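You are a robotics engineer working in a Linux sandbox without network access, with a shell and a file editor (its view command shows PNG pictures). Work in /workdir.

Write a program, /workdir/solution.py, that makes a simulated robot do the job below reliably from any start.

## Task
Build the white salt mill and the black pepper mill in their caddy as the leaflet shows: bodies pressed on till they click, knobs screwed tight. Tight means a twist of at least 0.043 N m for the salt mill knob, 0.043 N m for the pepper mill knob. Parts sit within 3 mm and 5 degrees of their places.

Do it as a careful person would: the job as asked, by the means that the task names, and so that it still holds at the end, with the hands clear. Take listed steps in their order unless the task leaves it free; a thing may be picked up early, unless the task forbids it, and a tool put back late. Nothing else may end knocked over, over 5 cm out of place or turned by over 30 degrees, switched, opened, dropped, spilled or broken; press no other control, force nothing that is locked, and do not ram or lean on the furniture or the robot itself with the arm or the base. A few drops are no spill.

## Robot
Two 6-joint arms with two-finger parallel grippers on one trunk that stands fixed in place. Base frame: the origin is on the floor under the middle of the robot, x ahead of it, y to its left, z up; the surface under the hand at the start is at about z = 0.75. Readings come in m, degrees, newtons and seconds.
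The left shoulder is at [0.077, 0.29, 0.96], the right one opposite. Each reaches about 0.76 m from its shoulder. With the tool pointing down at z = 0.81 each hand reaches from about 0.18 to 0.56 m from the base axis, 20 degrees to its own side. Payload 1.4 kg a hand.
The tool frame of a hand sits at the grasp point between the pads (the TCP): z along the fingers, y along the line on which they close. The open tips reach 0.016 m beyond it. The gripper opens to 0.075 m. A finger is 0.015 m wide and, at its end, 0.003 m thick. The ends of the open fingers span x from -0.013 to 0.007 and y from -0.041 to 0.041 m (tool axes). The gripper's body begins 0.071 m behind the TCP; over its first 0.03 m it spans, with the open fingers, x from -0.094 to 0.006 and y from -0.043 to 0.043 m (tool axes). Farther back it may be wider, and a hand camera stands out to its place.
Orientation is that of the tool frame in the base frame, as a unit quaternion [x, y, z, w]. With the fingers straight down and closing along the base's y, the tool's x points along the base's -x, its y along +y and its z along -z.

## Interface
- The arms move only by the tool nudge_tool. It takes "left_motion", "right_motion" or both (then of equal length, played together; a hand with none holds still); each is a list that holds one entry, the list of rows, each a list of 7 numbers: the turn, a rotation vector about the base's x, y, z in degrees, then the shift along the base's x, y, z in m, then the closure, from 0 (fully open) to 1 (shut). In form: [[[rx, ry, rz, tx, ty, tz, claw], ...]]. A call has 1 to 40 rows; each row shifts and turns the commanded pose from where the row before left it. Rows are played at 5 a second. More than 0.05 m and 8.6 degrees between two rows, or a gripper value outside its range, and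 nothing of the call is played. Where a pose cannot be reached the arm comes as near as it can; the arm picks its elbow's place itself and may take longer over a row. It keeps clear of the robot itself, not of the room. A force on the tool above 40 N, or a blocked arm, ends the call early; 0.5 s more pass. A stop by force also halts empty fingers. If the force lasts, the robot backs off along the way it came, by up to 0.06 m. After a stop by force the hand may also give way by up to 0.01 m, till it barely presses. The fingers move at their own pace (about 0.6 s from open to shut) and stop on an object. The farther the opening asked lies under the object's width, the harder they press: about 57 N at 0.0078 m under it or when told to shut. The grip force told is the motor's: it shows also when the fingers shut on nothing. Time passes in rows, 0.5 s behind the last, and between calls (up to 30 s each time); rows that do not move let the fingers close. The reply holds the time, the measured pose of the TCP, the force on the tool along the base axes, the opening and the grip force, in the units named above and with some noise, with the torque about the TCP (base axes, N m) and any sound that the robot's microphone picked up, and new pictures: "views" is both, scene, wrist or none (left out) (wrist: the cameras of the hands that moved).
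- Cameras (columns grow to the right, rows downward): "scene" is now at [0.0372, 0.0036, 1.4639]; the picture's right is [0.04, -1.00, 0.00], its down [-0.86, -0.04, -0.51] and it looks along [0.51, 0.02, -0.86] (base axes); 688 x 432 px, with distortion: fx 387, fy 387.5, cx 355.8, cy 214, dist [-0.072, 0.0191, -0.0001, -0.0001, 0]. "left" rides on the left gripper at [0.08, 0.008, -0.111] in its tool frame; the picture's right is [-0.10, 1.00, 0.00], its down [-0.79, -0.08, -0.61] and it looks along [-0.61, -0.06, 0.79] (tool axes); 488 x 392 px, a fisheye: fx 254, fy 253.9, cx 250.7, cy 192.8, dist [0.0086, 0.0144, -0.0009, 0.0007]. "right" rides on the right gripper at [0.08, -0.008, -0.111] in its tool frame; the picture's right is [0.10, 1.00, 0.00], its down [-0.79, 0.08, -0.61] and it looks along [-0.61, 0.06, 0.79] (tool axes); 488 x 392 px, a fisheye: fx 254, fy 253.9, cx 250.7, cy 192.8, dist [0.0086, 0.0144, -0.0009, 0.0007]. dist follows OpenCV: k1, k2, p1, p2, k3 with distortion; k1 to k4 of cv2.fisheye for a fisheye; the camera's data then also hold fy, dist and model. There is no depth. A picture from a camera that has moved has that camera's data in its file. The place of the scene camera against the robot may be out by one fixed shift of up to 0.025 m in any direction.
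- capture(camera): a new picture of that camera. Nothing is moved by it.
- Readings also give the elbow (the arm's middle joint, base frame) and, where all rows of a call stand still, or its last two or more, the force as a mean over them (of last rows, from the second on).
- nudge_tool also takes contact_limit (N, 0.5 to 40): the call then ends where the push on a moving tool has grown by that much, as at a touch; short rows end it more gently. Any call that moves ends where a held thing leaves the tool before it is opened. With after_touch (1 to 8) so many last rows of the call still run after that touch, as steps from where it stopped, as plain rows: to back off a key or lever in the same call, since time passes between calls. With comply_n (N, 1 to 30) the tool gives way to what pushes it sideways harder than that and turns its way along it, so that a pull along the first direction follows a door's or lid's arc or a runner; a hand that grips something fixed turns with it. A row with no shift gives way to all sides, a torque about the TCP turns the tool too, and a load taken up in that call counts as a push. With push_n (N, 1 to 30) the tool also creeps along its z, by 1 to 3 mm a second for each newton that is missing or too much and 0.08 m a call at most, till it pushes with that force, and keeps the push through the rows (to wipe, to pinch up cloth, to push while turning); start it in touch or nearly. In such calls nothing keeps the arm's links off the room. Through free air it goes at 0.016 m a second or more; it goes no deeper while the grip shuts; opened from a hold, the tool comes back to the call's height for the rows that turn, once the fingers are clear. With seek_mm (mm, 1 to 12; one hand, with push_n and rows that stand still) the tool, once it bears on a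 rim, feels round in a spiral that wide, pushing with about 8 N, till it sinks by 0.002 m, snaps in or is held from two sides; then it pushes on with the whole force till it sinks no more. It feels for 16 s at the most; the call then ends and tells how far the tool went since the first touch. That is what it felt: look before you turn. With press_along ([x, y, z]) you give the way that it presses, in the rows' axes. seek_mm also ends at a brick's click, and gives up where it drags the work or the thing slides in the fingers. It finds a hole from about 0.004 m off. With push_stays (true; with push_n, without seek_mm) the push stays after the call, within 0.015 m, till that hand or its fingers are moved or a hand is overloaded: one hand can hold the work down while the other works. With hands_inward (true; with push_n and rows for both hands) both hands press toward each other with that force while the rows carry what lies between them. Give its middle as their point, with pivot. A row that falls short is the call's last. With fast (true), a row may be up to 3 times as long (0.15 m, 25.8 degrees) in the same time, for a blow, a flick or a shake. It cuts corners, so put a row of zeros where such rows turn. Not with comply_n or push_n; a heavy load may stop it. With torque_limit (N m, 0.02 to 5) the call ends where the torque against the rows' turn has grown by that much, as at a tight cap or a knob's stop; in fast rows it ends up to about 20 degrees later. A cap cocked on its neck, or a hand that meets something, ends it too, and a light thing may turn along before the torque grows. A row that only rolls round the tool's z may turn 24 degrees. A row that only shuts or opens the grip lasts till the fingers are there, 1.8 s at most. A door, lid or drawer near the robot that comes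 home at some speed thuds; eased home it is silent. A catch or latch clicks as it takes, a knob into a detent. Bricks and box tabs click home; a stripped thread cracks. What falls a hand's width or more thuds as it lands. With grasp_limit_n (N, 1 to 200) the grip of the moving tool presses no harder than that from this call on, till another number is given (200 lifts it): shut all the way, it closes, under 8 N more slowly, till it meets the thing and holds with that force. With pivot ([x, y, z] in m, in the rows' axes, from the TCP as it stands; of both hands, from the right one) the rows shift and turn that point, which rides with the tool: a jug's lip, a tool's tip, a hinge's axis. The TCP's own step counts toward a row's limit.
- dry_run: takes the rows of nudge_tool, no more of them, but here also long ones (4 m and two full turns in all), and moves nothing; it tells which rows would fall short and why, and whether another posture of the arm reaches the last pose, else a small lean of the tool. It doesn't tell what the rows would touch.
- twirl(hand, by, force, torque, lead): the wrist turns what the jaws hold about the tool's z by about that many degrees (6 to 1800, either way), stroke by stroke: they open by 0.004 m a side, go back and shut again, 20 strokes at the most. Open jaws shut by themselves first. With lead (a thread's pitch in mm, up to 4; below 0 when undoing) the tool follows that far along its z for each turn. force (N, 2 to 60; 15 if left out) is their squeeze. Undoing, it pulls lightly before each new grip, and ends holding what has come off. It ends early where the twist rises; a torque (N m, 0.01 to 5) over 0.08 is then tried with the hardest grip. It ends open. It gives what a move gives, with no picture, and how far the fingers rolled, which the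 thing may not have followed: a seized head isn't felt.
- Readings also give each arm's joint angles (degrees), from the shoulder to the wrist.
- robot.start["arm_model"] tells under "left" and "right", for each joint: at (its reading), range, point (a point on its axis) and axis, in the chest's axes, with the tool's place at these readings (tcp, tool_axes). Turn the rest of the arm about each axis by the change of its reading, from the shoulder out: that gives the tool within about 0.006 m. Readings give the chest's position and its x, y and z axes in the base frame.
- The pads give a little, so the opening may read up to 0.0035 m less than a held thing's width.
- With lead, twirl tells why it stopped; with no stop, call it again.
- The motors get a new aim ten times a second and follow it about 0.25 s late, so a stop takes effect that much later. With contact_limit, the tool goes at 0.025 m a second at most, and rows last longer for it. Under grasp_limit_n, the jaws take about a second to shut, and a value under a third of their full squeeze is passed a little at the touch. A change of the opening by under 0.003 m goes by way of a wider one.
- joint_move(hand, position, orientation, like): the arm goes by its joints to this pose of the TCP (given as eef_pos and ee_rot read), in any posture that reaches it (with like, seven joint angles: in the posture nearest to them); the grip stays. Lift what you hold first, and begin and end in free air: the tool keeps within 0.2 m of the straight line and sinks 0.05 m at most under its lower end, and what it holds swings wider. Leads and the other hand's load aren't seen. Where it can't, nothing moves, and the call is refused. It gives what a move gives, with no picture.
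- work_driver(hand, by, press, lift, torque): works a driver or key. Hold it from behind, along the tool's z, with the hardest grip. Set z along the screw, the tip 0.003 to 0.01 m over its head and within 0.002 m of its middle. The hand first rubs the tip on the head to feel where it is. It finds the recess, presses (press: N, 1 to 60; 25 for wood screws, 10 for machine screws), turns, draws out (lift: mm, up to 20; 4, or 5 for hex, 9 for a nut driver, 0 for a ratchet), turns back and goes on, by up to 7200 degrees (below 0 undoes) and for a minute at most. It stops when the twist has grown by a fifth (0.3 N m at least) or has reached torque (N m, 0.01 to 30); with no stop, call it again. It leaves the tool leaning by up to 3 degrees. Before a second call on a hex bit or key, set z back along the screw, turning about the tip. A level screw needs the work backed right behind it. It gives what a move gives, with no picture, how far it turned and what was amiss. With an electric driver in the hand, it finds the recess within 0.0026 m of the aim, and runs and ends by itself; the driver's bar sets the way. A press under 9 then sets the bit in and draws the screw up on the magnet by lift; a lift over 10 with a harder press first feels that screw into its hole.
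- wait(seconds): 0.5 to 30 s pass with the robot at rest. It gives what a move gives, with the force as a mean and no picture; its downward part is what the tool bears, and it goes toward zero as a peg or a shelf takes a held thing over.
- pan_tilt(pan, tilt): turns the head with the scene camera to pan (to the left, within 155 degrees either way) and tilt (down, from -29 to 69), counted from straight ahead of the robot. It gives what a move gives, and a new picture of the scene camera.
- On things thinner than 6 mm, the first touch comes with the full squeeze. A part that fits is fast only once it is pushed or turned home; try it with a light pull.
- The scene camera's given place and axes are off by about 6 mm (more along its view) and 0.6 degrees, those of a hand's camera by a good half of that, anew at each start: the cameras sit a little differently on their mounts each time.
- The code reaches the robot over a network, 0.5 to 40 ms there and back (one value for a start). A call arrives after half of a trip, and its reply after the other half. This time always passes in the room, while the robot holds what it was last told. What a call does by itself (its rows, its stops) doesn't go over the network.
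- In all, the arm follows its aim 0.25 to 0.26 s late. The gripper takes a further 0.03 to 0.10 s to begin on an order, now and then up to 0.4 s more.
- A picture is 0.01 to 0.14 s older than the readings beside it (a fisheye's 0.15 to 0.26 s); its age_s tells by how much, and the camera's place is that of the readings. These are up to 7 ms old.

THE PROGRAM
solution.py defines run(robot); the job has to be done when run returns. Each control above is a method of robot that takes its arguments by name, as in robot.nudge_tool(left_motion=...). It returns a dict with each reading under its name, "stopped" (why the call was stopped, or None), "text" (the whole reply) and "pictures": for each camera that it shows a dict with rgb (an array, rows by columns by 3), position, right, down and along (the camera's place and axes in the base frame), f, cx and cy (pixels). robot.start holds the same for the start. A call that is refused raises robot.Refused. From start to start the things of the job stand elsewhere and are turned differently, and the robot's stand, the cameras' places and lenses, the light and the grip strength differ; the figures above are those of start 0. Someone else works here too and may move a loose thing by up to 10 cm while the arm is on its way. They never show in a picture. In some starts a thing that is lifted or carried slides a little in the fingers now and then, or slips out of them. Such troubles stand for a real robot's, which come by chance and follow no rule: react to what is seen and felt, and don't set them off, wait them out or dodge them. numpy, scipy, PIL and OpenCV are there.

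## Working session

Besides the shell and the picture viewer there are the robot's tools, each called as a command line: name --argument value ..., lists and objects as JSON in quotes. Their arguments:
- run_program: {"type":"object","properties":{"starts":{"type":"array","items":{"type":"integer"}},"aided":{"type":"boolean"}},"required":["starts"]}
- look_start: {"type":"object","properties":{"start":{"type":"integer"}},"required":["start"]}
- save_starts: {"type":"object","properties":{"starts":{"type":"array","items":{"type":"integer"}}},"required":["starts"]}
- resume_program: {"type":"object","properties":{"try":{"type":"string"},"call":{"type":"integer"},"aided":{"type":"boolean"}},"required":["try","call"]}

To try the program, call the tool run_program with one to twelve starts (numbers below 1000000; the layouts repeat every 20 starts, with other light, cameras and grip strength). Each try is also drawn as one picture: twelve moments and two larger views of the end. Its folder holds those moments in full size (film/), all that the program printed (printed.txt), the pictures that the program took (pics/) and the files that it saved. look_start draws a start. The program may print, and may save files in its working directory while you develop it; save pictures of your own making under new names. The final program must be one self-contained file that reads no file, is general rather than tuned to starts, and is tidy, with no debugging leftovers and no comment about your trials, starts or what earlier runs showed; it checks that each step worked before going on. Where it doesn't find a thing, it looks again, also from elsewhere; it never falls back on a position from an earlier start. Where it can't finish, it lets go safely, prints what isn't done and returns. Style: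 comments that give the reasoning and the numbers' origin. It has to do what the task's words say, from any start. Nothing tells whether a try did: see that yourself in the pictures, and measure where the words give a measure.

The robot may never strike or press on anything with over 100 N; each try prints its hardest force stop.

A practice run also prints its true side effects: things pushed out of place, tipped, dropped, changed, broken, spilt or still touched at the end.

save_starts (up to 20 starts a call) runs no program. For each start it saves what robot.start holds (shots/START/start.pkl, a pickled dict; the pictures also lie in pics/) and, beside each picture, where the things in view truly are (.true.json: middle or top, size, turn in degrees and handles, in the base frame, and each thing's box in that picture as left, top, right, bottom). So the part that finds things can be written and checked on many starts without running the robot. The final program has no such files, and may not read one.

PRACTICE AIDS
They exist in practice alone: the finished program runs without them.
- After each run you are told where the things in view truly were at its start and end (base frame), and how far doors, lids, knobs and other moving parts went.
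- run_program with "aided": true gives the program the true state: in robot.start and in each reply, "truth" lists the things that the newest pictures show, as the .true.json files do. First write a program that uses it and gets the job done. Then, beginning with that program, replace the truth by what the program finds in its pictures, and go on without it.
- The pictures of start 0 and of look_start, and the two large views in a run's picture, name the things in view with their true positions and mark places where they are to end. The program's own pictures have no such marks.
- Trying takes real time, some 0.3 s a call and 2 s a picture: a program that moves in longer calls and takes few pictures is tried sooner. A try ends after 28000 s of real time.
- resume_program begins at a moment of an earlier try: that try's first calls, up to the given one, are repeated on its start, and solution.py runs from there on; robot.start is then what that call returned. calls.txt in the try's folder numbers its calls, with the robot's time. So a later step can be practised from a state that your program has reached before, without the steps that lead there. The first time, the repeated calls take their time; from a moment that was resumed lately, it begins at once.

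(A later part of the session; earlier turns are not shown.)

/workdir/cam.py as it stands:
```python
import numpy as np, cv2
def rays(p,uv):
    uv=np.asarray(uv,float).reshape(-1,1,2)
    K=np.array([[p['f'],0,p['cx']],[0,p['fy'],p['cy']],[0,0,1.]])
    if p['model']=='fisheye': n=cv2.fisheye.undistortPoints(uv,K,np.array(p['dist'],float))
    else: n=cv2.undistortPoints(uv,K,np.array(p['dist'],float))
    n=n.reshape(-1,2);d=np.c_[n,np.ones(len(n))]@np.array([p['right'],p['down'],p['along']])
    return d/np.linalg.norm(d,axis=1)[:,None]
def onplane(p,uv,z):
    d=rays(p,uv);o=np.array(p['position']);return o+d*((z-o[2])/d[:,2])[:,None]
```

View /workdir/tmp/a.png

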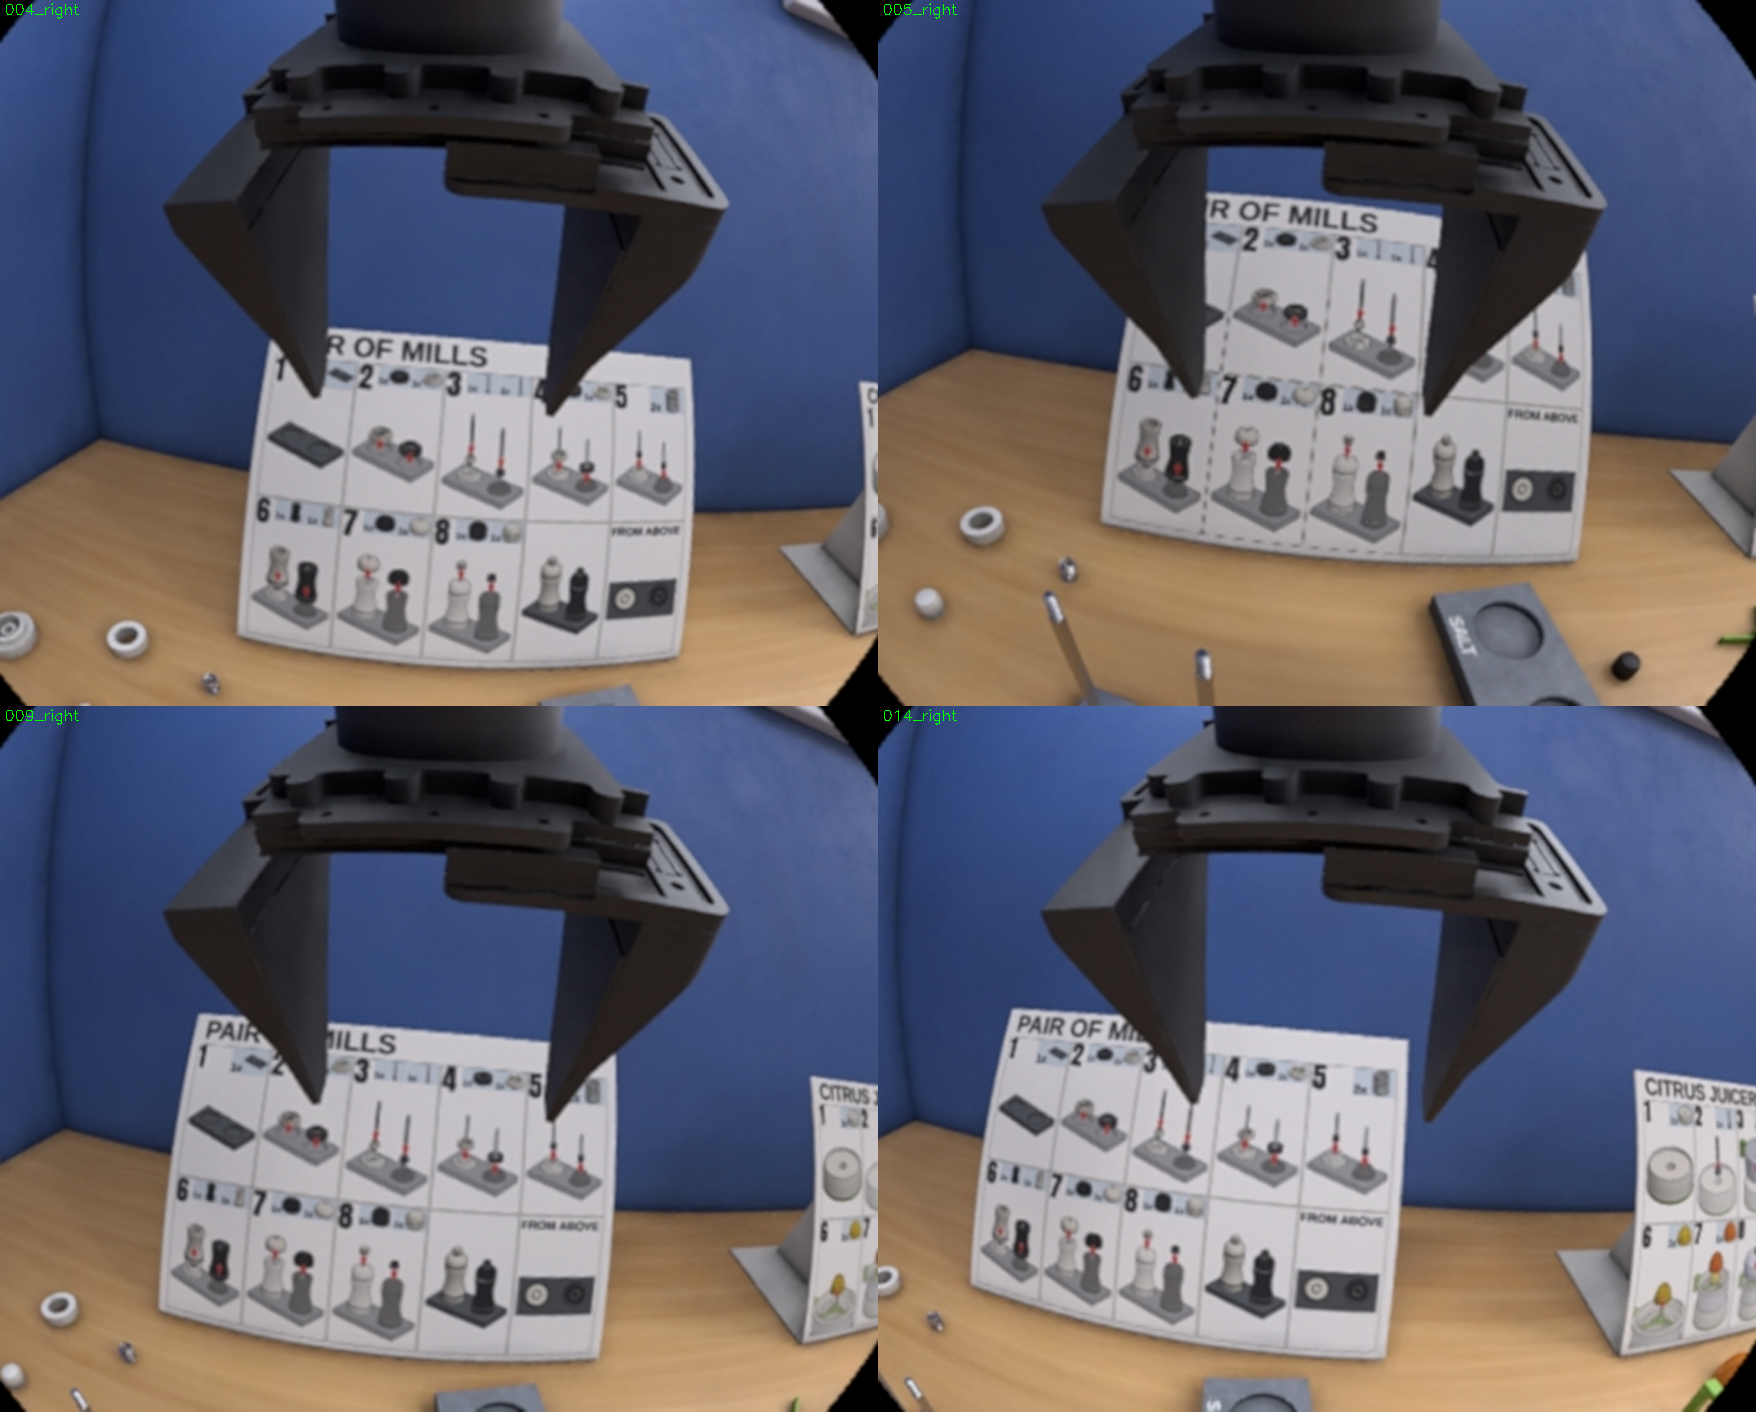

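View /workdir/tmp/b.png

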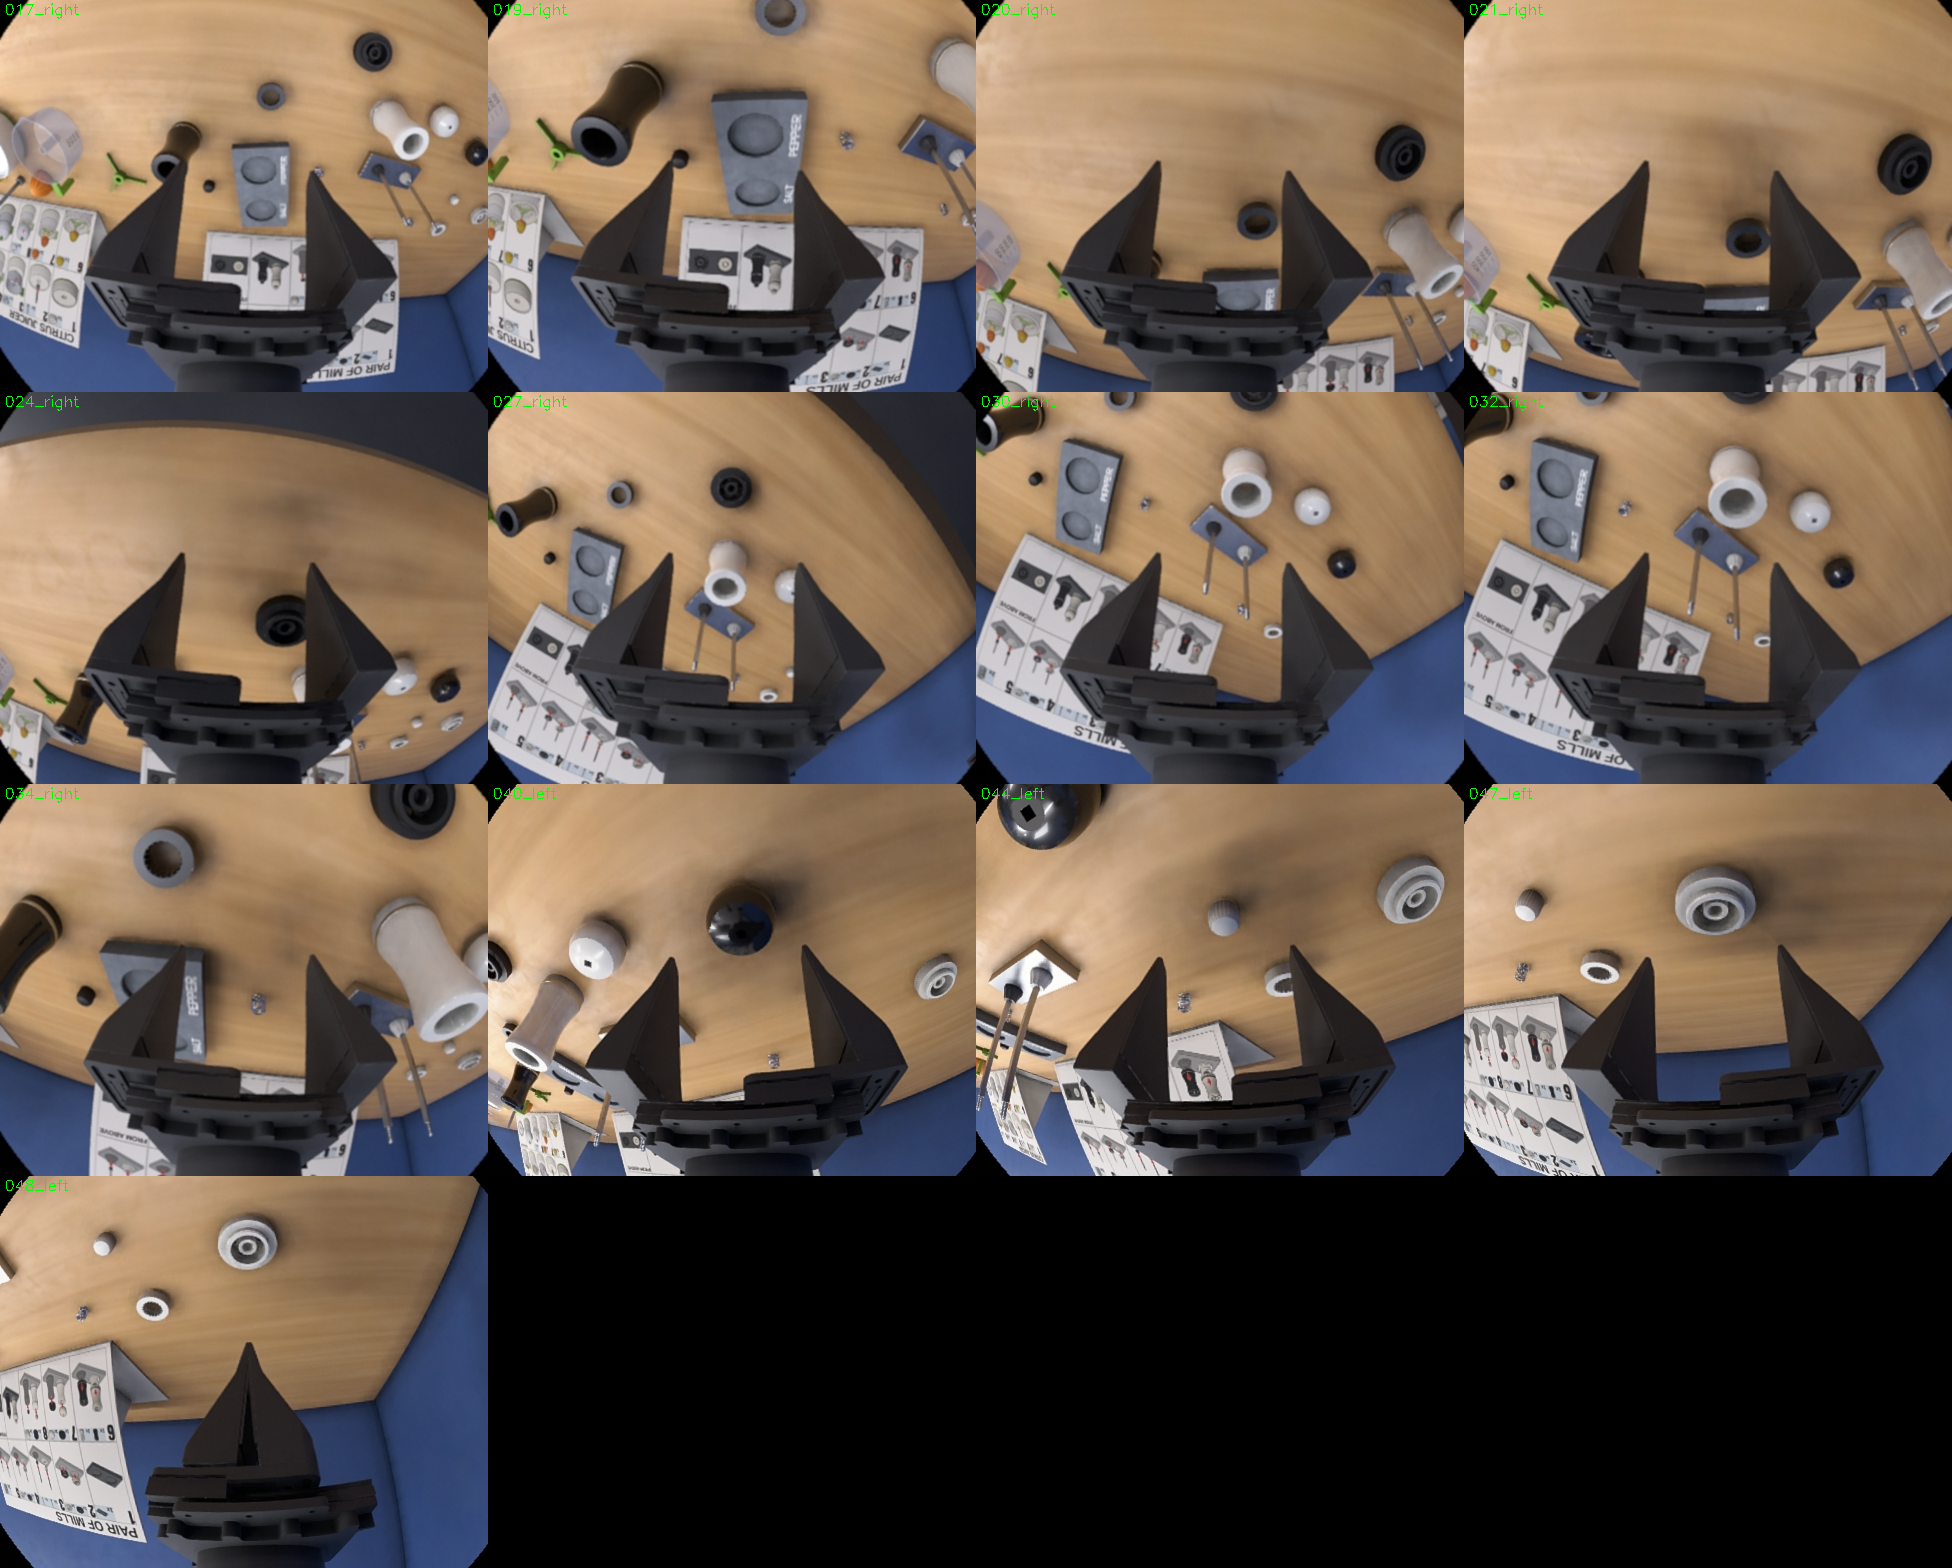

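```bash
cd /workdir; python3 - <<'E'
import cv2,numpy as np
P='runs/002_start3/pics/'
items=[('047_left',252,117,55),('044_left',52,30,55),('044_left',248,134,30),('034_right',164,74,45),('044_left',50,230,100),('040_left',110,165,45),('034_right',430,190,85),('047_left',136,184,30),('034_right',258,220,20),('019_right',130,110,65),('019_right',272,150,75),('005_right',355,40,55)]
T=[]
for n,x,y,r in items:
    im=cv2.imread(P+n+'.png');im=cv2.copyMakeBorder(im,100,100,100,100,0)
    T.append(cv2.resize(im[y+100-r:y+100+r,x+100-r:x+100+r],(450,450),interpolation=cv2.INTER_CUBIC))
cv2.imwrite('tmp/a.png',np.vstack([np.hstack(T[i*4:i*4+4]) for i in range(3)]))
E
python3 - <<'E'
import pickle
L=pickle.load(open('/workdir/runs/002_start3/log.pkl','rb'))
print(L[1][3]['text']);print(L[-1][3].keys());print(L[-1][3]['truth'])
E
```

```text
time: 5.6
left_eef_pos: [0.2531, 0.4048, 0.969]
left_ee_rot: [0.001, 1.0, 0.005, 0.001]
left_force: [0.6, 0.1, 0.3]
left_moment: [0.03, -0.05, -0.05]
left_grip_width: 0.075
left_grasp_force: 0.0
left_joint angles: [-23.5, -3.0, 0.0, 110.0, 72.7, 90.5, -23.6]
left_elbow: [0.0666, 0.3, 1.223]
right_eef_pos: [0.5349, -0.084, 1.0679]
right_ee_rot: [-0.004, 0.947, 0.007, 0.322]
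right_force: [1.8, -0.3, 0.3]
right_moment: [0.0, 0.02, 0.08]
right_grip_width: 0.0748
right_grasp_force: 0.1
right_joint angles: [27.6, 48.9, 0.0, 17.3, 79.2, 105.5, 22.2]
right_elbow: [0.2564, -0.1997, 1.1351]
right hand out of reach, approached as far as the arm can: row 18 (row 18: the arm can't take that pose from this posture; short by 0.014 m and 1.0 degrees)
right joints allow a turn about the tool's z of: [0.0, 0.0]
chest position: [0.0001, -0.0001, 0.9599]
chest axes: [[1.0, 0.0, 0.0], [0.0, 1.0, 0.0], [0.0, 0.0, 1.0]]
head pan, tilt: [-6.8, 63.0]
dict_keys(['stopped', 'text', 'time', 'left_eef_pos', 'left_ee_rot', 'left_force', 'left_mean force', 'left_moment', 'left_grip_width', 'left_grasp_force', 'left_joint angles', 'left_elbow', 'right_eef_pos', 'right_ee_rot', 'right_force', 'right_mean force', 'right_moment', 'right_grip_width', 'right_grasp_force', 'right_joint angles', 'right_elbow', "left joints allow a turn about the tool's z of", 'chest position', 'chest axes', 'head pan, tilt', 'truth', 'pictures'])
[{'name': 'mill caddy', 'centre': [0.553, -0.242, 0.759], 'size': [0.168, 0.084, 0.018], 'yaw': -169.0, 'tilt': 0, 'foot_top_z': [0.75, 0.768]}, {'name': 'salt mill foot', 'centre': [0.557, 0.29, 0.759], 'size': [0.052, 0.052, 0.019], 'yaw': 177.0, 'tilt': 0, 'foot_top_z': [0.75, 0.769]}, {'name': 'salt grinder shaft', 'centre': [0.488, -0.002, 0.819], 'size': [0.022, 0.022, 0.134], 'yaw': -96.0, 'tilt': 0, 'foot_top_z': [0.752, 0.886]}, {'name': 'salt grinder ring', 'centre': [0.611, 0.176, 0.757], 'size': [0.037, 0.037, 0.014], 'yaw': 111.0, 'tilt': 0, 'foot_top_z': [0.75, 0.764]}, {'name': 'mill spring', 'centre': [0.598, 0.08, 0.758], 'size': [0.013, 0.013, 0.016], 'yaw': -75.0, 'tilt': 0, 'foot_top_z': [0.75, 0.766]}, {'name': 'salt mill head', 'centre':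 [0.372, 0.019, 0.767], 'size': [0.048, 0.048, 0.034], 'yaw': 129.0, 'tilt': 0, 'foot_top_z': [0.75, 0.784]}, {'name': 'pepper mill foot', 'centre': [0.309, -0.133, 0.759], 'size': [0.052, 0.052, 0.019], 'yaw': -108.0, 'tilt': 0, 'foot_top_z': [0.75, 0.769]}, {'name': 'pepper grinder shaft', 'centre': [0.482, -0.061, 0.819], 'size': [0.022, 0.022, 0.134], 'yaw': -96.0, 'tilt': 0, 'foot_top_z': [0.752, 0.886]}, {'name': 'pepper grinder ring', 'centre': [0.395, -0.254, 0.757], 'size': [0.037, 0.037, 0.014], 'yaw': -99.0, 'tilt': 0, 'foot_top_z': [0.75, 0.764]}, {'name': 'mill spring', 'centre': [0.507, -0.158, 0.758], 'size': [0.013, 0.013, 0.016], 'yaw': -58.0, 'tilt': 0, 'foot_top_z': [0.75, 0.766]}, {'name': 'pepper mill head', 'centre': [0.407, 0.131, 0.767], 'size': [0.048, 0.048, 0.034], 'yaw': 76.0, 'tilt': 0, 'foot_top_z': [0.75, 0.784]}, {'name': 'salt mill body', 'centre': [0.392, -0.08, 0.794], 'size': [0.052, 0.052, 0.088], 'yaw': 176.0, 'tilt': 0, 'foot_top_z': [0.75, 0.838]}, {'name': 'salt mill knob', 'centre': [0.523, 0.161, 0.758], 'size': [0.02, 0.02, 0.017], 'yaw': -135.0, 'tilt': 0, 'foot_top_z': [0.75, 0.767]}, {'name': 'pepper mill body', 'centre': [0.475, -0.371, 0.794], 'size': [0.052, 0.052, 0.088], 'yaw': 23.0, 'tilt': 0, 'foot_top_z': [0.75, 0.838]}, {'name': 'pepper mill knob', 'centre': [0.562, -0.332, 0.758], 'size': [0.02, 0.02, 0.017], 'yaw': -13.0, 'tilt': 0, 'foot_top_z': [0.75, 0.767]}, {'name': 'shaft holder', 'centre': [0.485, -0.032, 0.756], 'size': [0.11, 0.048, 0.012], 'yaw': -96.0, 'tilt': 0, 'foot_top_z': [0.75, 0.762]}]
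```

View /workdir/tmp/a.png

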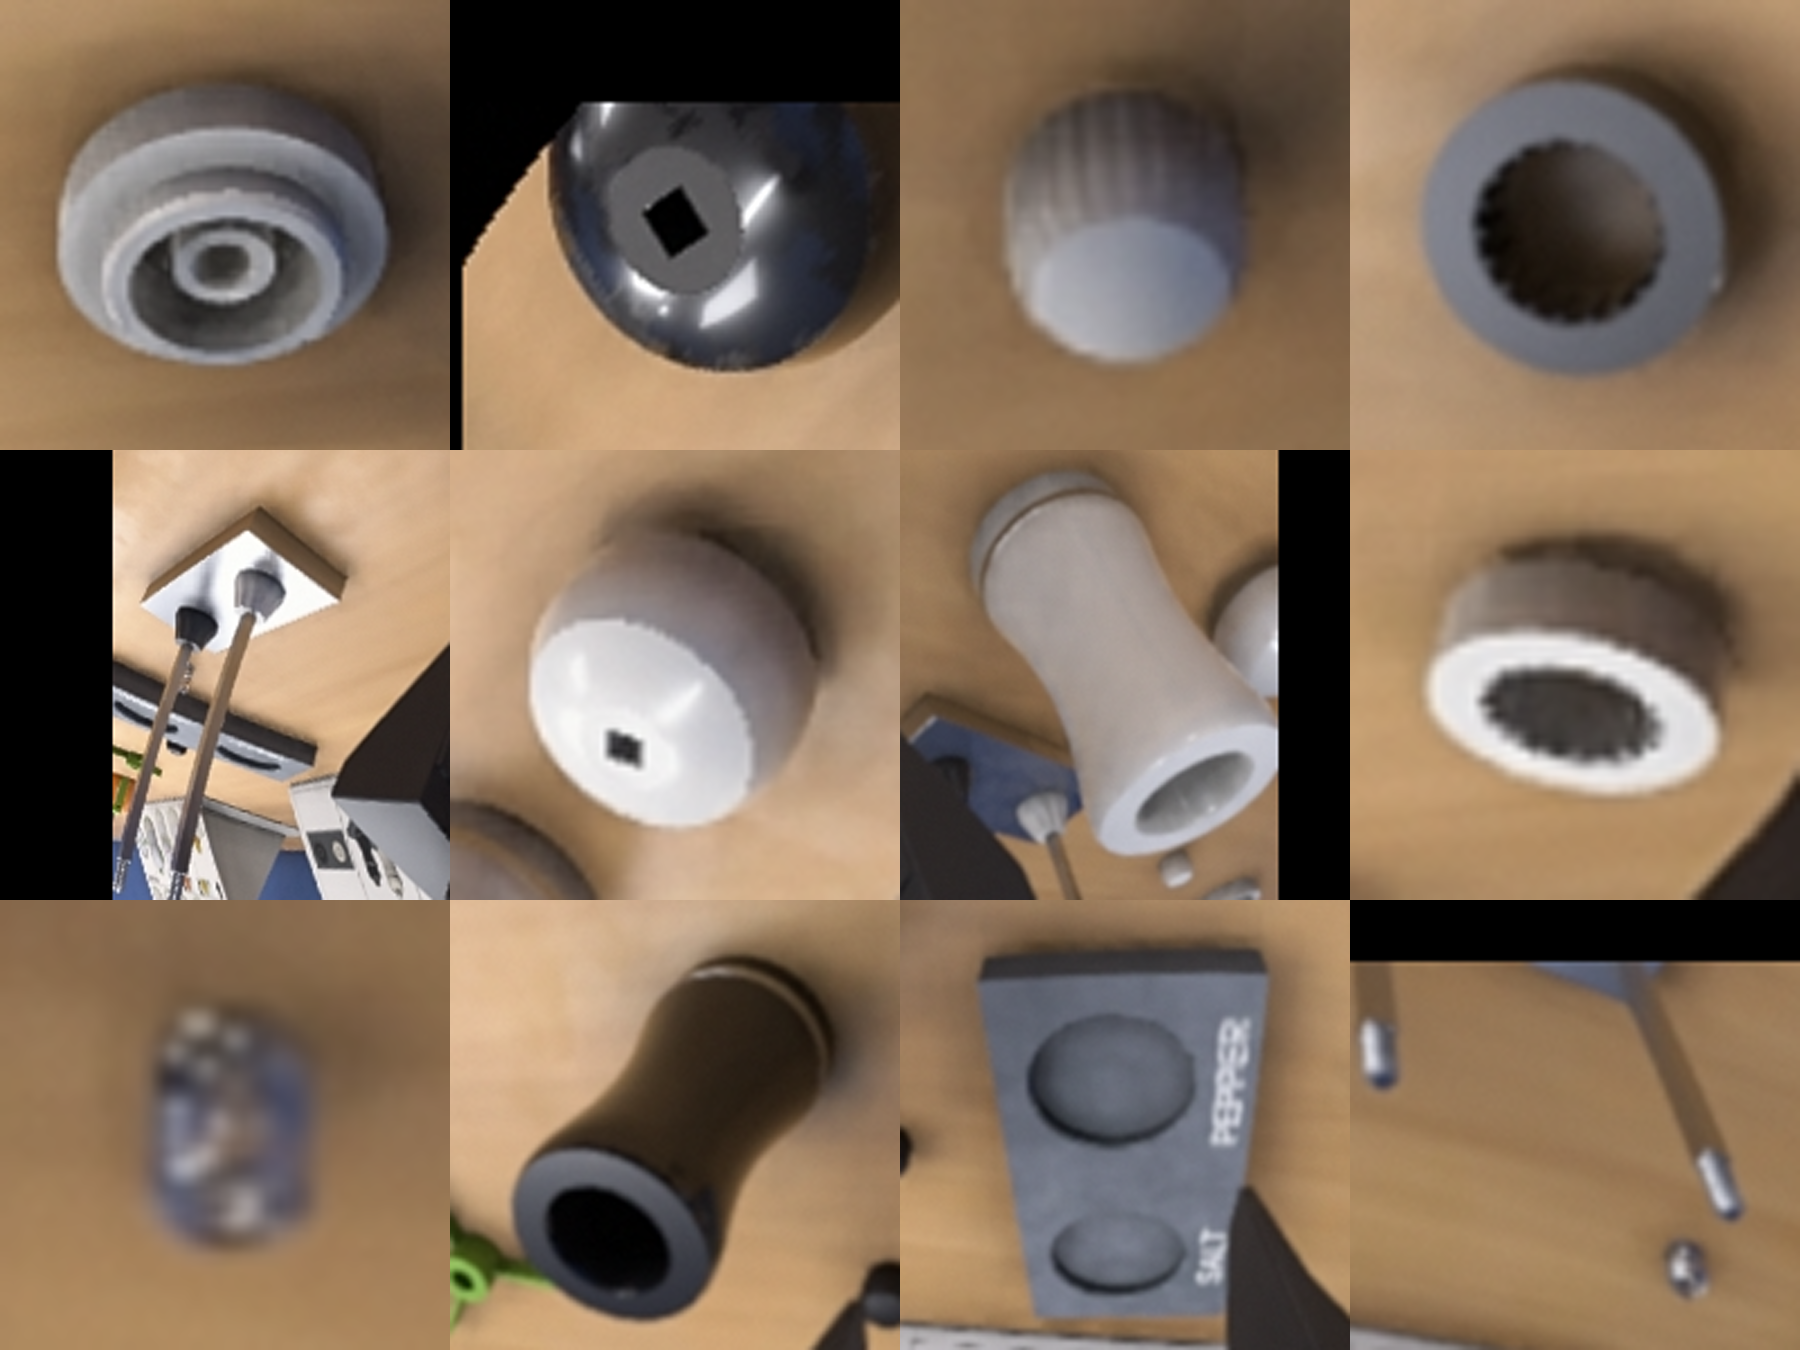

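```bash
cd /workdir; cat >> cam.py <<'E'
def proj(p,X):
    X=np.asarray(X,float).reshape(-1,3)
    c=(X-np.array(p['position']))@np.array([p['right'],p['down'],p['along']]).T
    k=p['dist']
    if p['model']=='fisheye':
        r=np.hypot(c[:,0],c[:,1])+1e-12;t=np.arctan2(r,c[:,2]);t2=t*t
        s=t*(1+t2*(k[0]+t2*(k[1]+t2*(k[2]+t2*k[3]))))/r
        x,y=c[:,0]*s,c[:,1]*s
    else:
        x,y=c[:,0]/c[:,2],c[:,1]/c[:,2];r2=x*x+y*y;s=1+r2*(k[0]+r2*(k[1]+r2*k[4]))
        x,y=x*s+2*k[2]*x*y+k[3]*(r2+2*x*x),y*s+k[2]*(r2+2*y*y)+2*k[3]*x*y
    return np.c_[p['f']*x+p['cx'],p['fy']*y+p['cy']]
E
cat > tmp/err0.py <<'E'
import sys;sys.path.insert(0,'.')
import json,numpy as np
from cam import *
from scipy.optimize import least_squares
from scipy.spatial.transform import Rotation as Rot
np.set_printoptions(precision=2,suppress=True,linewidth=200)
PROF={'foot':[(26,0),(26,12),(19,19)],'ring':[(18.5,0),(18.5,14)],'knob':[(10,0),(10,13),(7,17)],'head':[(21,0),(24,10),(24,16),(19,27),(9,34)],'body':[(26,0),(26,8),(22.5,88)],'spring':[(6.5,0),(6.5,16)]}
a=np.linspace(0,2*np.pi,40)
def pts(t):
    k=t['name'].split()[-1]
    if k not in PROF: return None
    return np.vstack([np.c_[r*np.cos(a),r*np.sin(a),0*a+z] for r,z in PROF[k]])/1000+[*t['centre'][:2],.75]
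for cam in('scene','left','right'):
  for s in range(20):
    p=json.load(open(f'shots/{s}/pics/000_{cam}.json'));T=json.load(open(f'shots/{s}/pics/000_{cam}.true.json'))['things']
    T=[(pts(t),np.array(t['box'])) for t in T if 'box' in t and pts(t) is not None]
    def res(x):
        q=dict(p);R=Rot.from_rotvec(x[3:]).as_matrix();q['position']=np.array(p['position'])+x[:3]
        for k in('right','down','along'): q[k]=R@p[k]
        out=[]
        for X,b in T:
            u=proj(q,X);out.append(np.r_[u.min(0),u.max(0)]-b-[-.5,-.5,-.5,-.5])
        return np.concatenate(out)
    if len(T)<4: continue
    r=least_squares(res,np.zeros(6),loss='soft_l1',f_scale=3);r=least_squares(res,r.x,loss='cauchy',f_scale=0.7)
    Rc=np.array([p['right'],p['down'],p['along']])
    out=''
    if cam!='scene':
        import pickle
        d=pickle.load(open(f'shots/{s}/start.pkl','rb'));tcp=np.array(d[cam+'_eef_pos'])
        out=(r.x[:3]+Rot.from_rotvec(r.x[3:]).apply(tcp-p['position'])+p['position']-tcp)*1000
    print(cam,s,len(T),r.x[:3]*1000,np.degrees(r.x[3:]),'med',np.median(abs(r.fun)).round(2),'tcp',out,p['f'],p['cx'],p['cy'])
E
python3 tmp/err0.py
```

```text
scene 0 10 [ -1.04  11.29 -11.63] [-0.2  -0.41 -0.42] med 0.28 tcp  387.0 355.8 214.0
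scene 1 10 [ 30.05   9.77 -11.79] [-0.01  0.82  0.24] med 0.34 tcp  326.8 355.8 214.0
scene 2 9 [-14.44   8.56  13.65] [ 0.36 -0.21  0.47] med 0.27 tcp  352.5 355.8 214.0
scene 3 12 [ -5.3   14.13 -15.97] [-0.81 -0.39 -0.29] med 0.24 tcp  306.7 355.8 214.0
scene 4 10 [-5.6  23.17  0.09] [-0.27  0.3   0.21] med 0.34 tcp  379.1 355.8 214.0
scene 5 11 [ -5.66  -2.18 -22.93] [ 0.22 -0.57 -0.4 ] med 0.35 tcp  383.0 355.8 214.0
scene 6 9 [-0.   -3.11  9.22] [0.76 0.42 0.51] med 0.27 tcp  295.9 355.8 214.0
scene 7 11 [10.18  8.83 -7.06] [0.27 0.   0.14] med 0.33 tcp  371.8 355.8 214.0
scene 8 11 [-11.88  -8.44  -3.98] [-1.07  0.22  0.22] med 0.34 tcp  389.6 355.8 214.0
scene 9 8 [  1.67 -11.1    2.83] [-0.46 -0.19  0.07] med 0.36 tcp  293.4 355.8 214.0
scene 10 8 [  8.39 -11.96 -17.11] [-0.04 -0.46 -0.32] med 0.37 tcp  336.7 355.8 214.0
scene 11 8 [  4.32  15.28 -12.54] [-0.12 -0.49 -0.27] med 0.46 tcp  320.1 355.8 214.0
scene 12 11 [ 3.6  -3.64 -5.19] [-0.43  0.51 -0.43] med 0.37 tcp  395.5 355.8 214.0
scene 13 10 [ -5.68   0.02 -12.2 ] [ 0.19  0.22 -0.07] med 0.34 tcp  372.8 355.8 214.0
scene 14 12 [-4.75 12.47 -9.39] [-0.29  0.19  0.2 ] med 0.26 tcp  328.0 355.8 214.0
scene 15 10 [ 4.36 -7.69 10.43] [-1.    0.89 -0.15] med 0.42 tcp  361.1 355.8 214.0
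scene 16 11 [23.67 -7.35 -2.97] [-0.32 -0.16  0.19] med 0.27 tcp  294.2 355.8 214.0
scene 17 11 [-4.59  3.49 -7.11] [-0.1   0.64  0.37] med 0.33 tcp  296.6 355.8 214.0
scene 18 12 [ -9.77 -20.07 -14.27] [0.81 0.16 0.24] med 0.38 tcp  383.7 355.8 214.0
scene 19 12 [ 3.89 -0.72 -0.1 ] [ 0.11  0.86 -0.3 ] med 0.25 tcp  379.2 355.8 214.0
left 0 12 [ -8.07  -3.53 -12.12] [ 1.21 -4.02 -0.69] med 0.63 tcp [-0.6  -2.26 -6.4 ] 254.0 250.7 192.8
left 1 10 [-0.39 -8.58  1.12] [ 2.46 -1.14 -0.3 ] med 0.39 tcp [ 1.73 -4.33  2.52] 254.0 250.7 192.8
left 2 9 [ 1.82  6.28 -3.8 ] [ 0.83 -0.21 -2.82] med 0.26 tcp [ 1.77  3.84 -3.63] 254.0 250.7 192.8
left 3 10 [ -7.2    4.65 -13.11] [ 0.28 -2.54 -1.47] med 0.32 tcp [-2.5   3.09 -9.51] 254.0 250.7 192.8
left 4 10 [ -7.88  -7.2  -16.99] [-2.67 -4.25  4.43] med 0.57 tcp [  0.6   -5.82 -10.54] 254.0 250.7 192.8
left 5 11 [ 4.45 -0.03 -2.16] [ 0.07  0.19 -0.41] med 0.29 tcp [ 4.04 -0.48 -2.44] 254.0 250.7 192.8
left 6 8 [ 3.2   8.03 -3.03] [ 1.36  0.53 -4.04] med 0.46 tcp [ 1.63  5.14 -3.94] 254.0 250.7 192.8
left 7 12 [ 1.69  4.07 -3.33] [-0.86  2.12  0.15] med 0.46 tcp [-2.43  2.59 -6.09] 254.0 250.7 192.8
left 8 10 [ -0.75   0.97 -15.35] [ 1.02 -3.39 -0.78] med 0.33 tcp [  5.67   1.8  -10.56] 254.0 250.7 192.8
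left 9 9 [ 5.03  4.57 -7.85] [ 0.66 -0.35 -1.77] med 0.38 tcp [ 5.45  3.31 -7.44] 254.0 250.7 192.8
left 10 8 [-5.71  2.29 -5.38] [ 1.12 -2.09 -2.07] med 0.42 tcp [-2.12  1.44 -2.58] 254.0 250.7 192.8
left 11 12 [-4.35  4.31  1.84] [ 0.4  -0.42 -3.63] med 0.53 tcp [-4.18 -0.12  2.37] 254.0 250.7 192.8
left 12 9 [-2.9   4.88 -4.81] [-2.58 -0.49 -2.84] med 0.35 tcp [-2.49 -4.07 -3.65] 254.0 250.7 192.8
left 13 12 [4.92 4.75 3.35] [0.23 2.3  0.4 ] med 0.56 tcp [0.5  5.76 0.09] 254.0 250.7 192.8
left 14 8 [ 5.14 -3.58 -6.71] [ 0.1   1.66 -1.17] med 0.52 tcp [ 1.69 -4.95 -8.96] 254.0 250.7 192.8
left 15 8 [22.28  1.96 12.05] [4.13 4.91 0.14] med 0.51 tcp [12.56 10.34  5.01] 254.0 250.7 192.8
left 16 11 [ 1.59  1.08 -4.41] [0.06 0.69 0.21] med 0.51 tcp [ 0.3   1.48 -5.39] 254.0 250.7 192.8
left 17 10 [-2.69  3.59 -1.97] [ 0.32 -1.8   1.34] med 0.42 tcp [0.88 6.15 0.61] 254.0 250.7 192.8
left 18 11 [ 5.91 -1.21  6.23] [ 0.95  3.65 -1.19] med 0.3 tcp [-1.52 -0.87  1.3 ] 254.0 250.7 192.8
left 19 10 [11.98  2.17 -5.29] [-0.53  1.2  -1.12] med 0.34 tcp [ 9.43 -0.41 -6.84] 254.0 250.7 192.8
right 0 11 [-3.12  4.96 -3.68] [ 0.34 -0.04 -6.07] med 0.52 tcp [-2.34 -3.03 -3.58] 254.0 250.7 192.8
right 1 10 [3.27 0.17 2.86] [-1.86  1.94  0.2 ] med 0.34 tcp [-0.55 -3.18 -0.17] 254.0 250.7 192.8
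right 2 8 [11.34 -9.2   5.29] [-3.49  2.61  4.02] med 0.62 tcp [  5.64 -10.42   1.13] 254.0 250.7 192.8
right 3 10 [-1.53  4.48 -3.64] [-0.31  0.41  1.32] med 0.52 tcp [-2.54  5.71 -4.26] 254.0 250.7 192.8
right 4 9 [ 3.48 -3.9  -2.65] [-0.46 -0.42 -0.36] med 0.55 tcp [ 4.35 -5.29 -2.12] 254.0 250.7 192.8
right 5 12 [-9.8   1.75 -3.24] [ 1.44 -2.64 -2.93] med 0.45 tcp [-4.39  0.29  0.74] 254.0 250.7 192.8
right 6 9 [11.61  0.44  9.77] [-3.18  4.11 -0.2 ] med 0.44 tcp [ 3.54 -6.11  3.71] 254.0 250.7 192.8
right 7 11 [5.79 7.4  2.93] [ 0.42  1.09 -1.27] med 0.47 tcp [3.77 6.49 1.48] 254.0 250.7 192.8
right 8 9 [ -1.55   8.96 -14.18] [ 1.   -2.24 -4.02] med 0.49 tcp [  3.21   5.11 -10.85] 254.0 250.7 192.8
right 9 10 [ 7.86 -6.98  0.52] [-1.47  0.7   2.91] med 0.47 tcp [ 6.02 -5.75 -0.71] 254.0 250.7 192.8
right 10 10 [ 8.12 -2.73  3.66] [-0.47  3.2  -1.46] med 0.28 tcp [ 2.02 -5.68 -0.82] 254.0 250.7 192.8
right 11 9 [-2.05  5.   -4.87] [-2.16  0.43 -2.16] med 0.33 tcp [-2.61 -2.21 -5.75] 254.0 250.7 192.8
right 12 12 [-0.54  7.94  4.95] [-4.41  1.03 -4.44] med 0.45 tcp [-2.33 -6.87  3.28] 254.0 250.7 192.8
right 13 11 [-4.61  6.89  2.92] [-2.77 -0.32 -4.48] med 0.5 tcp [-4.01 -4.69  3.37] 254.0 250.7 192.8
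right 14 9 [-3.06 -7.53 -4.07] [-1.08 -1.88  4.15] med 0.62 tcp [-0.   -3.87 -1.62] 254.0 250.7 192.8
right 15 10 [-3.33 -0.39  5.45] [-0.6   0.37 -1.36] med 0.49 tcp [-3.89 -3.5   4.86] 254.0 250.7 192.8
right 16 12 [-6.14  6.07 -5.91] [ 1.78 -2.42 -4.29] med 0.45 tcp [-0.83  3.34 -2.17] 254.0 250.7 192.8
right 17 11 [-10.22 -10.05   4.53] [-1.45 -3.94  2.95] med 0.34 tcp [-3.01 -8.62  9.98] 254.0 250.7 192.8
right 18 12 [-8.31 -5.8  -2.24] [ 2.71 -2.22  1.65] med 0.53 tcp [-4.4   1.74  1.48] 254.0 250.7 192.8
right 19 12 [ 0.31 -0.05 -4.24] [ 1.08 -1.34 -1.91] med 0.5 tcp [ 3.06 -0.73 -2.2 ] 254.0 250.7 192.8
```

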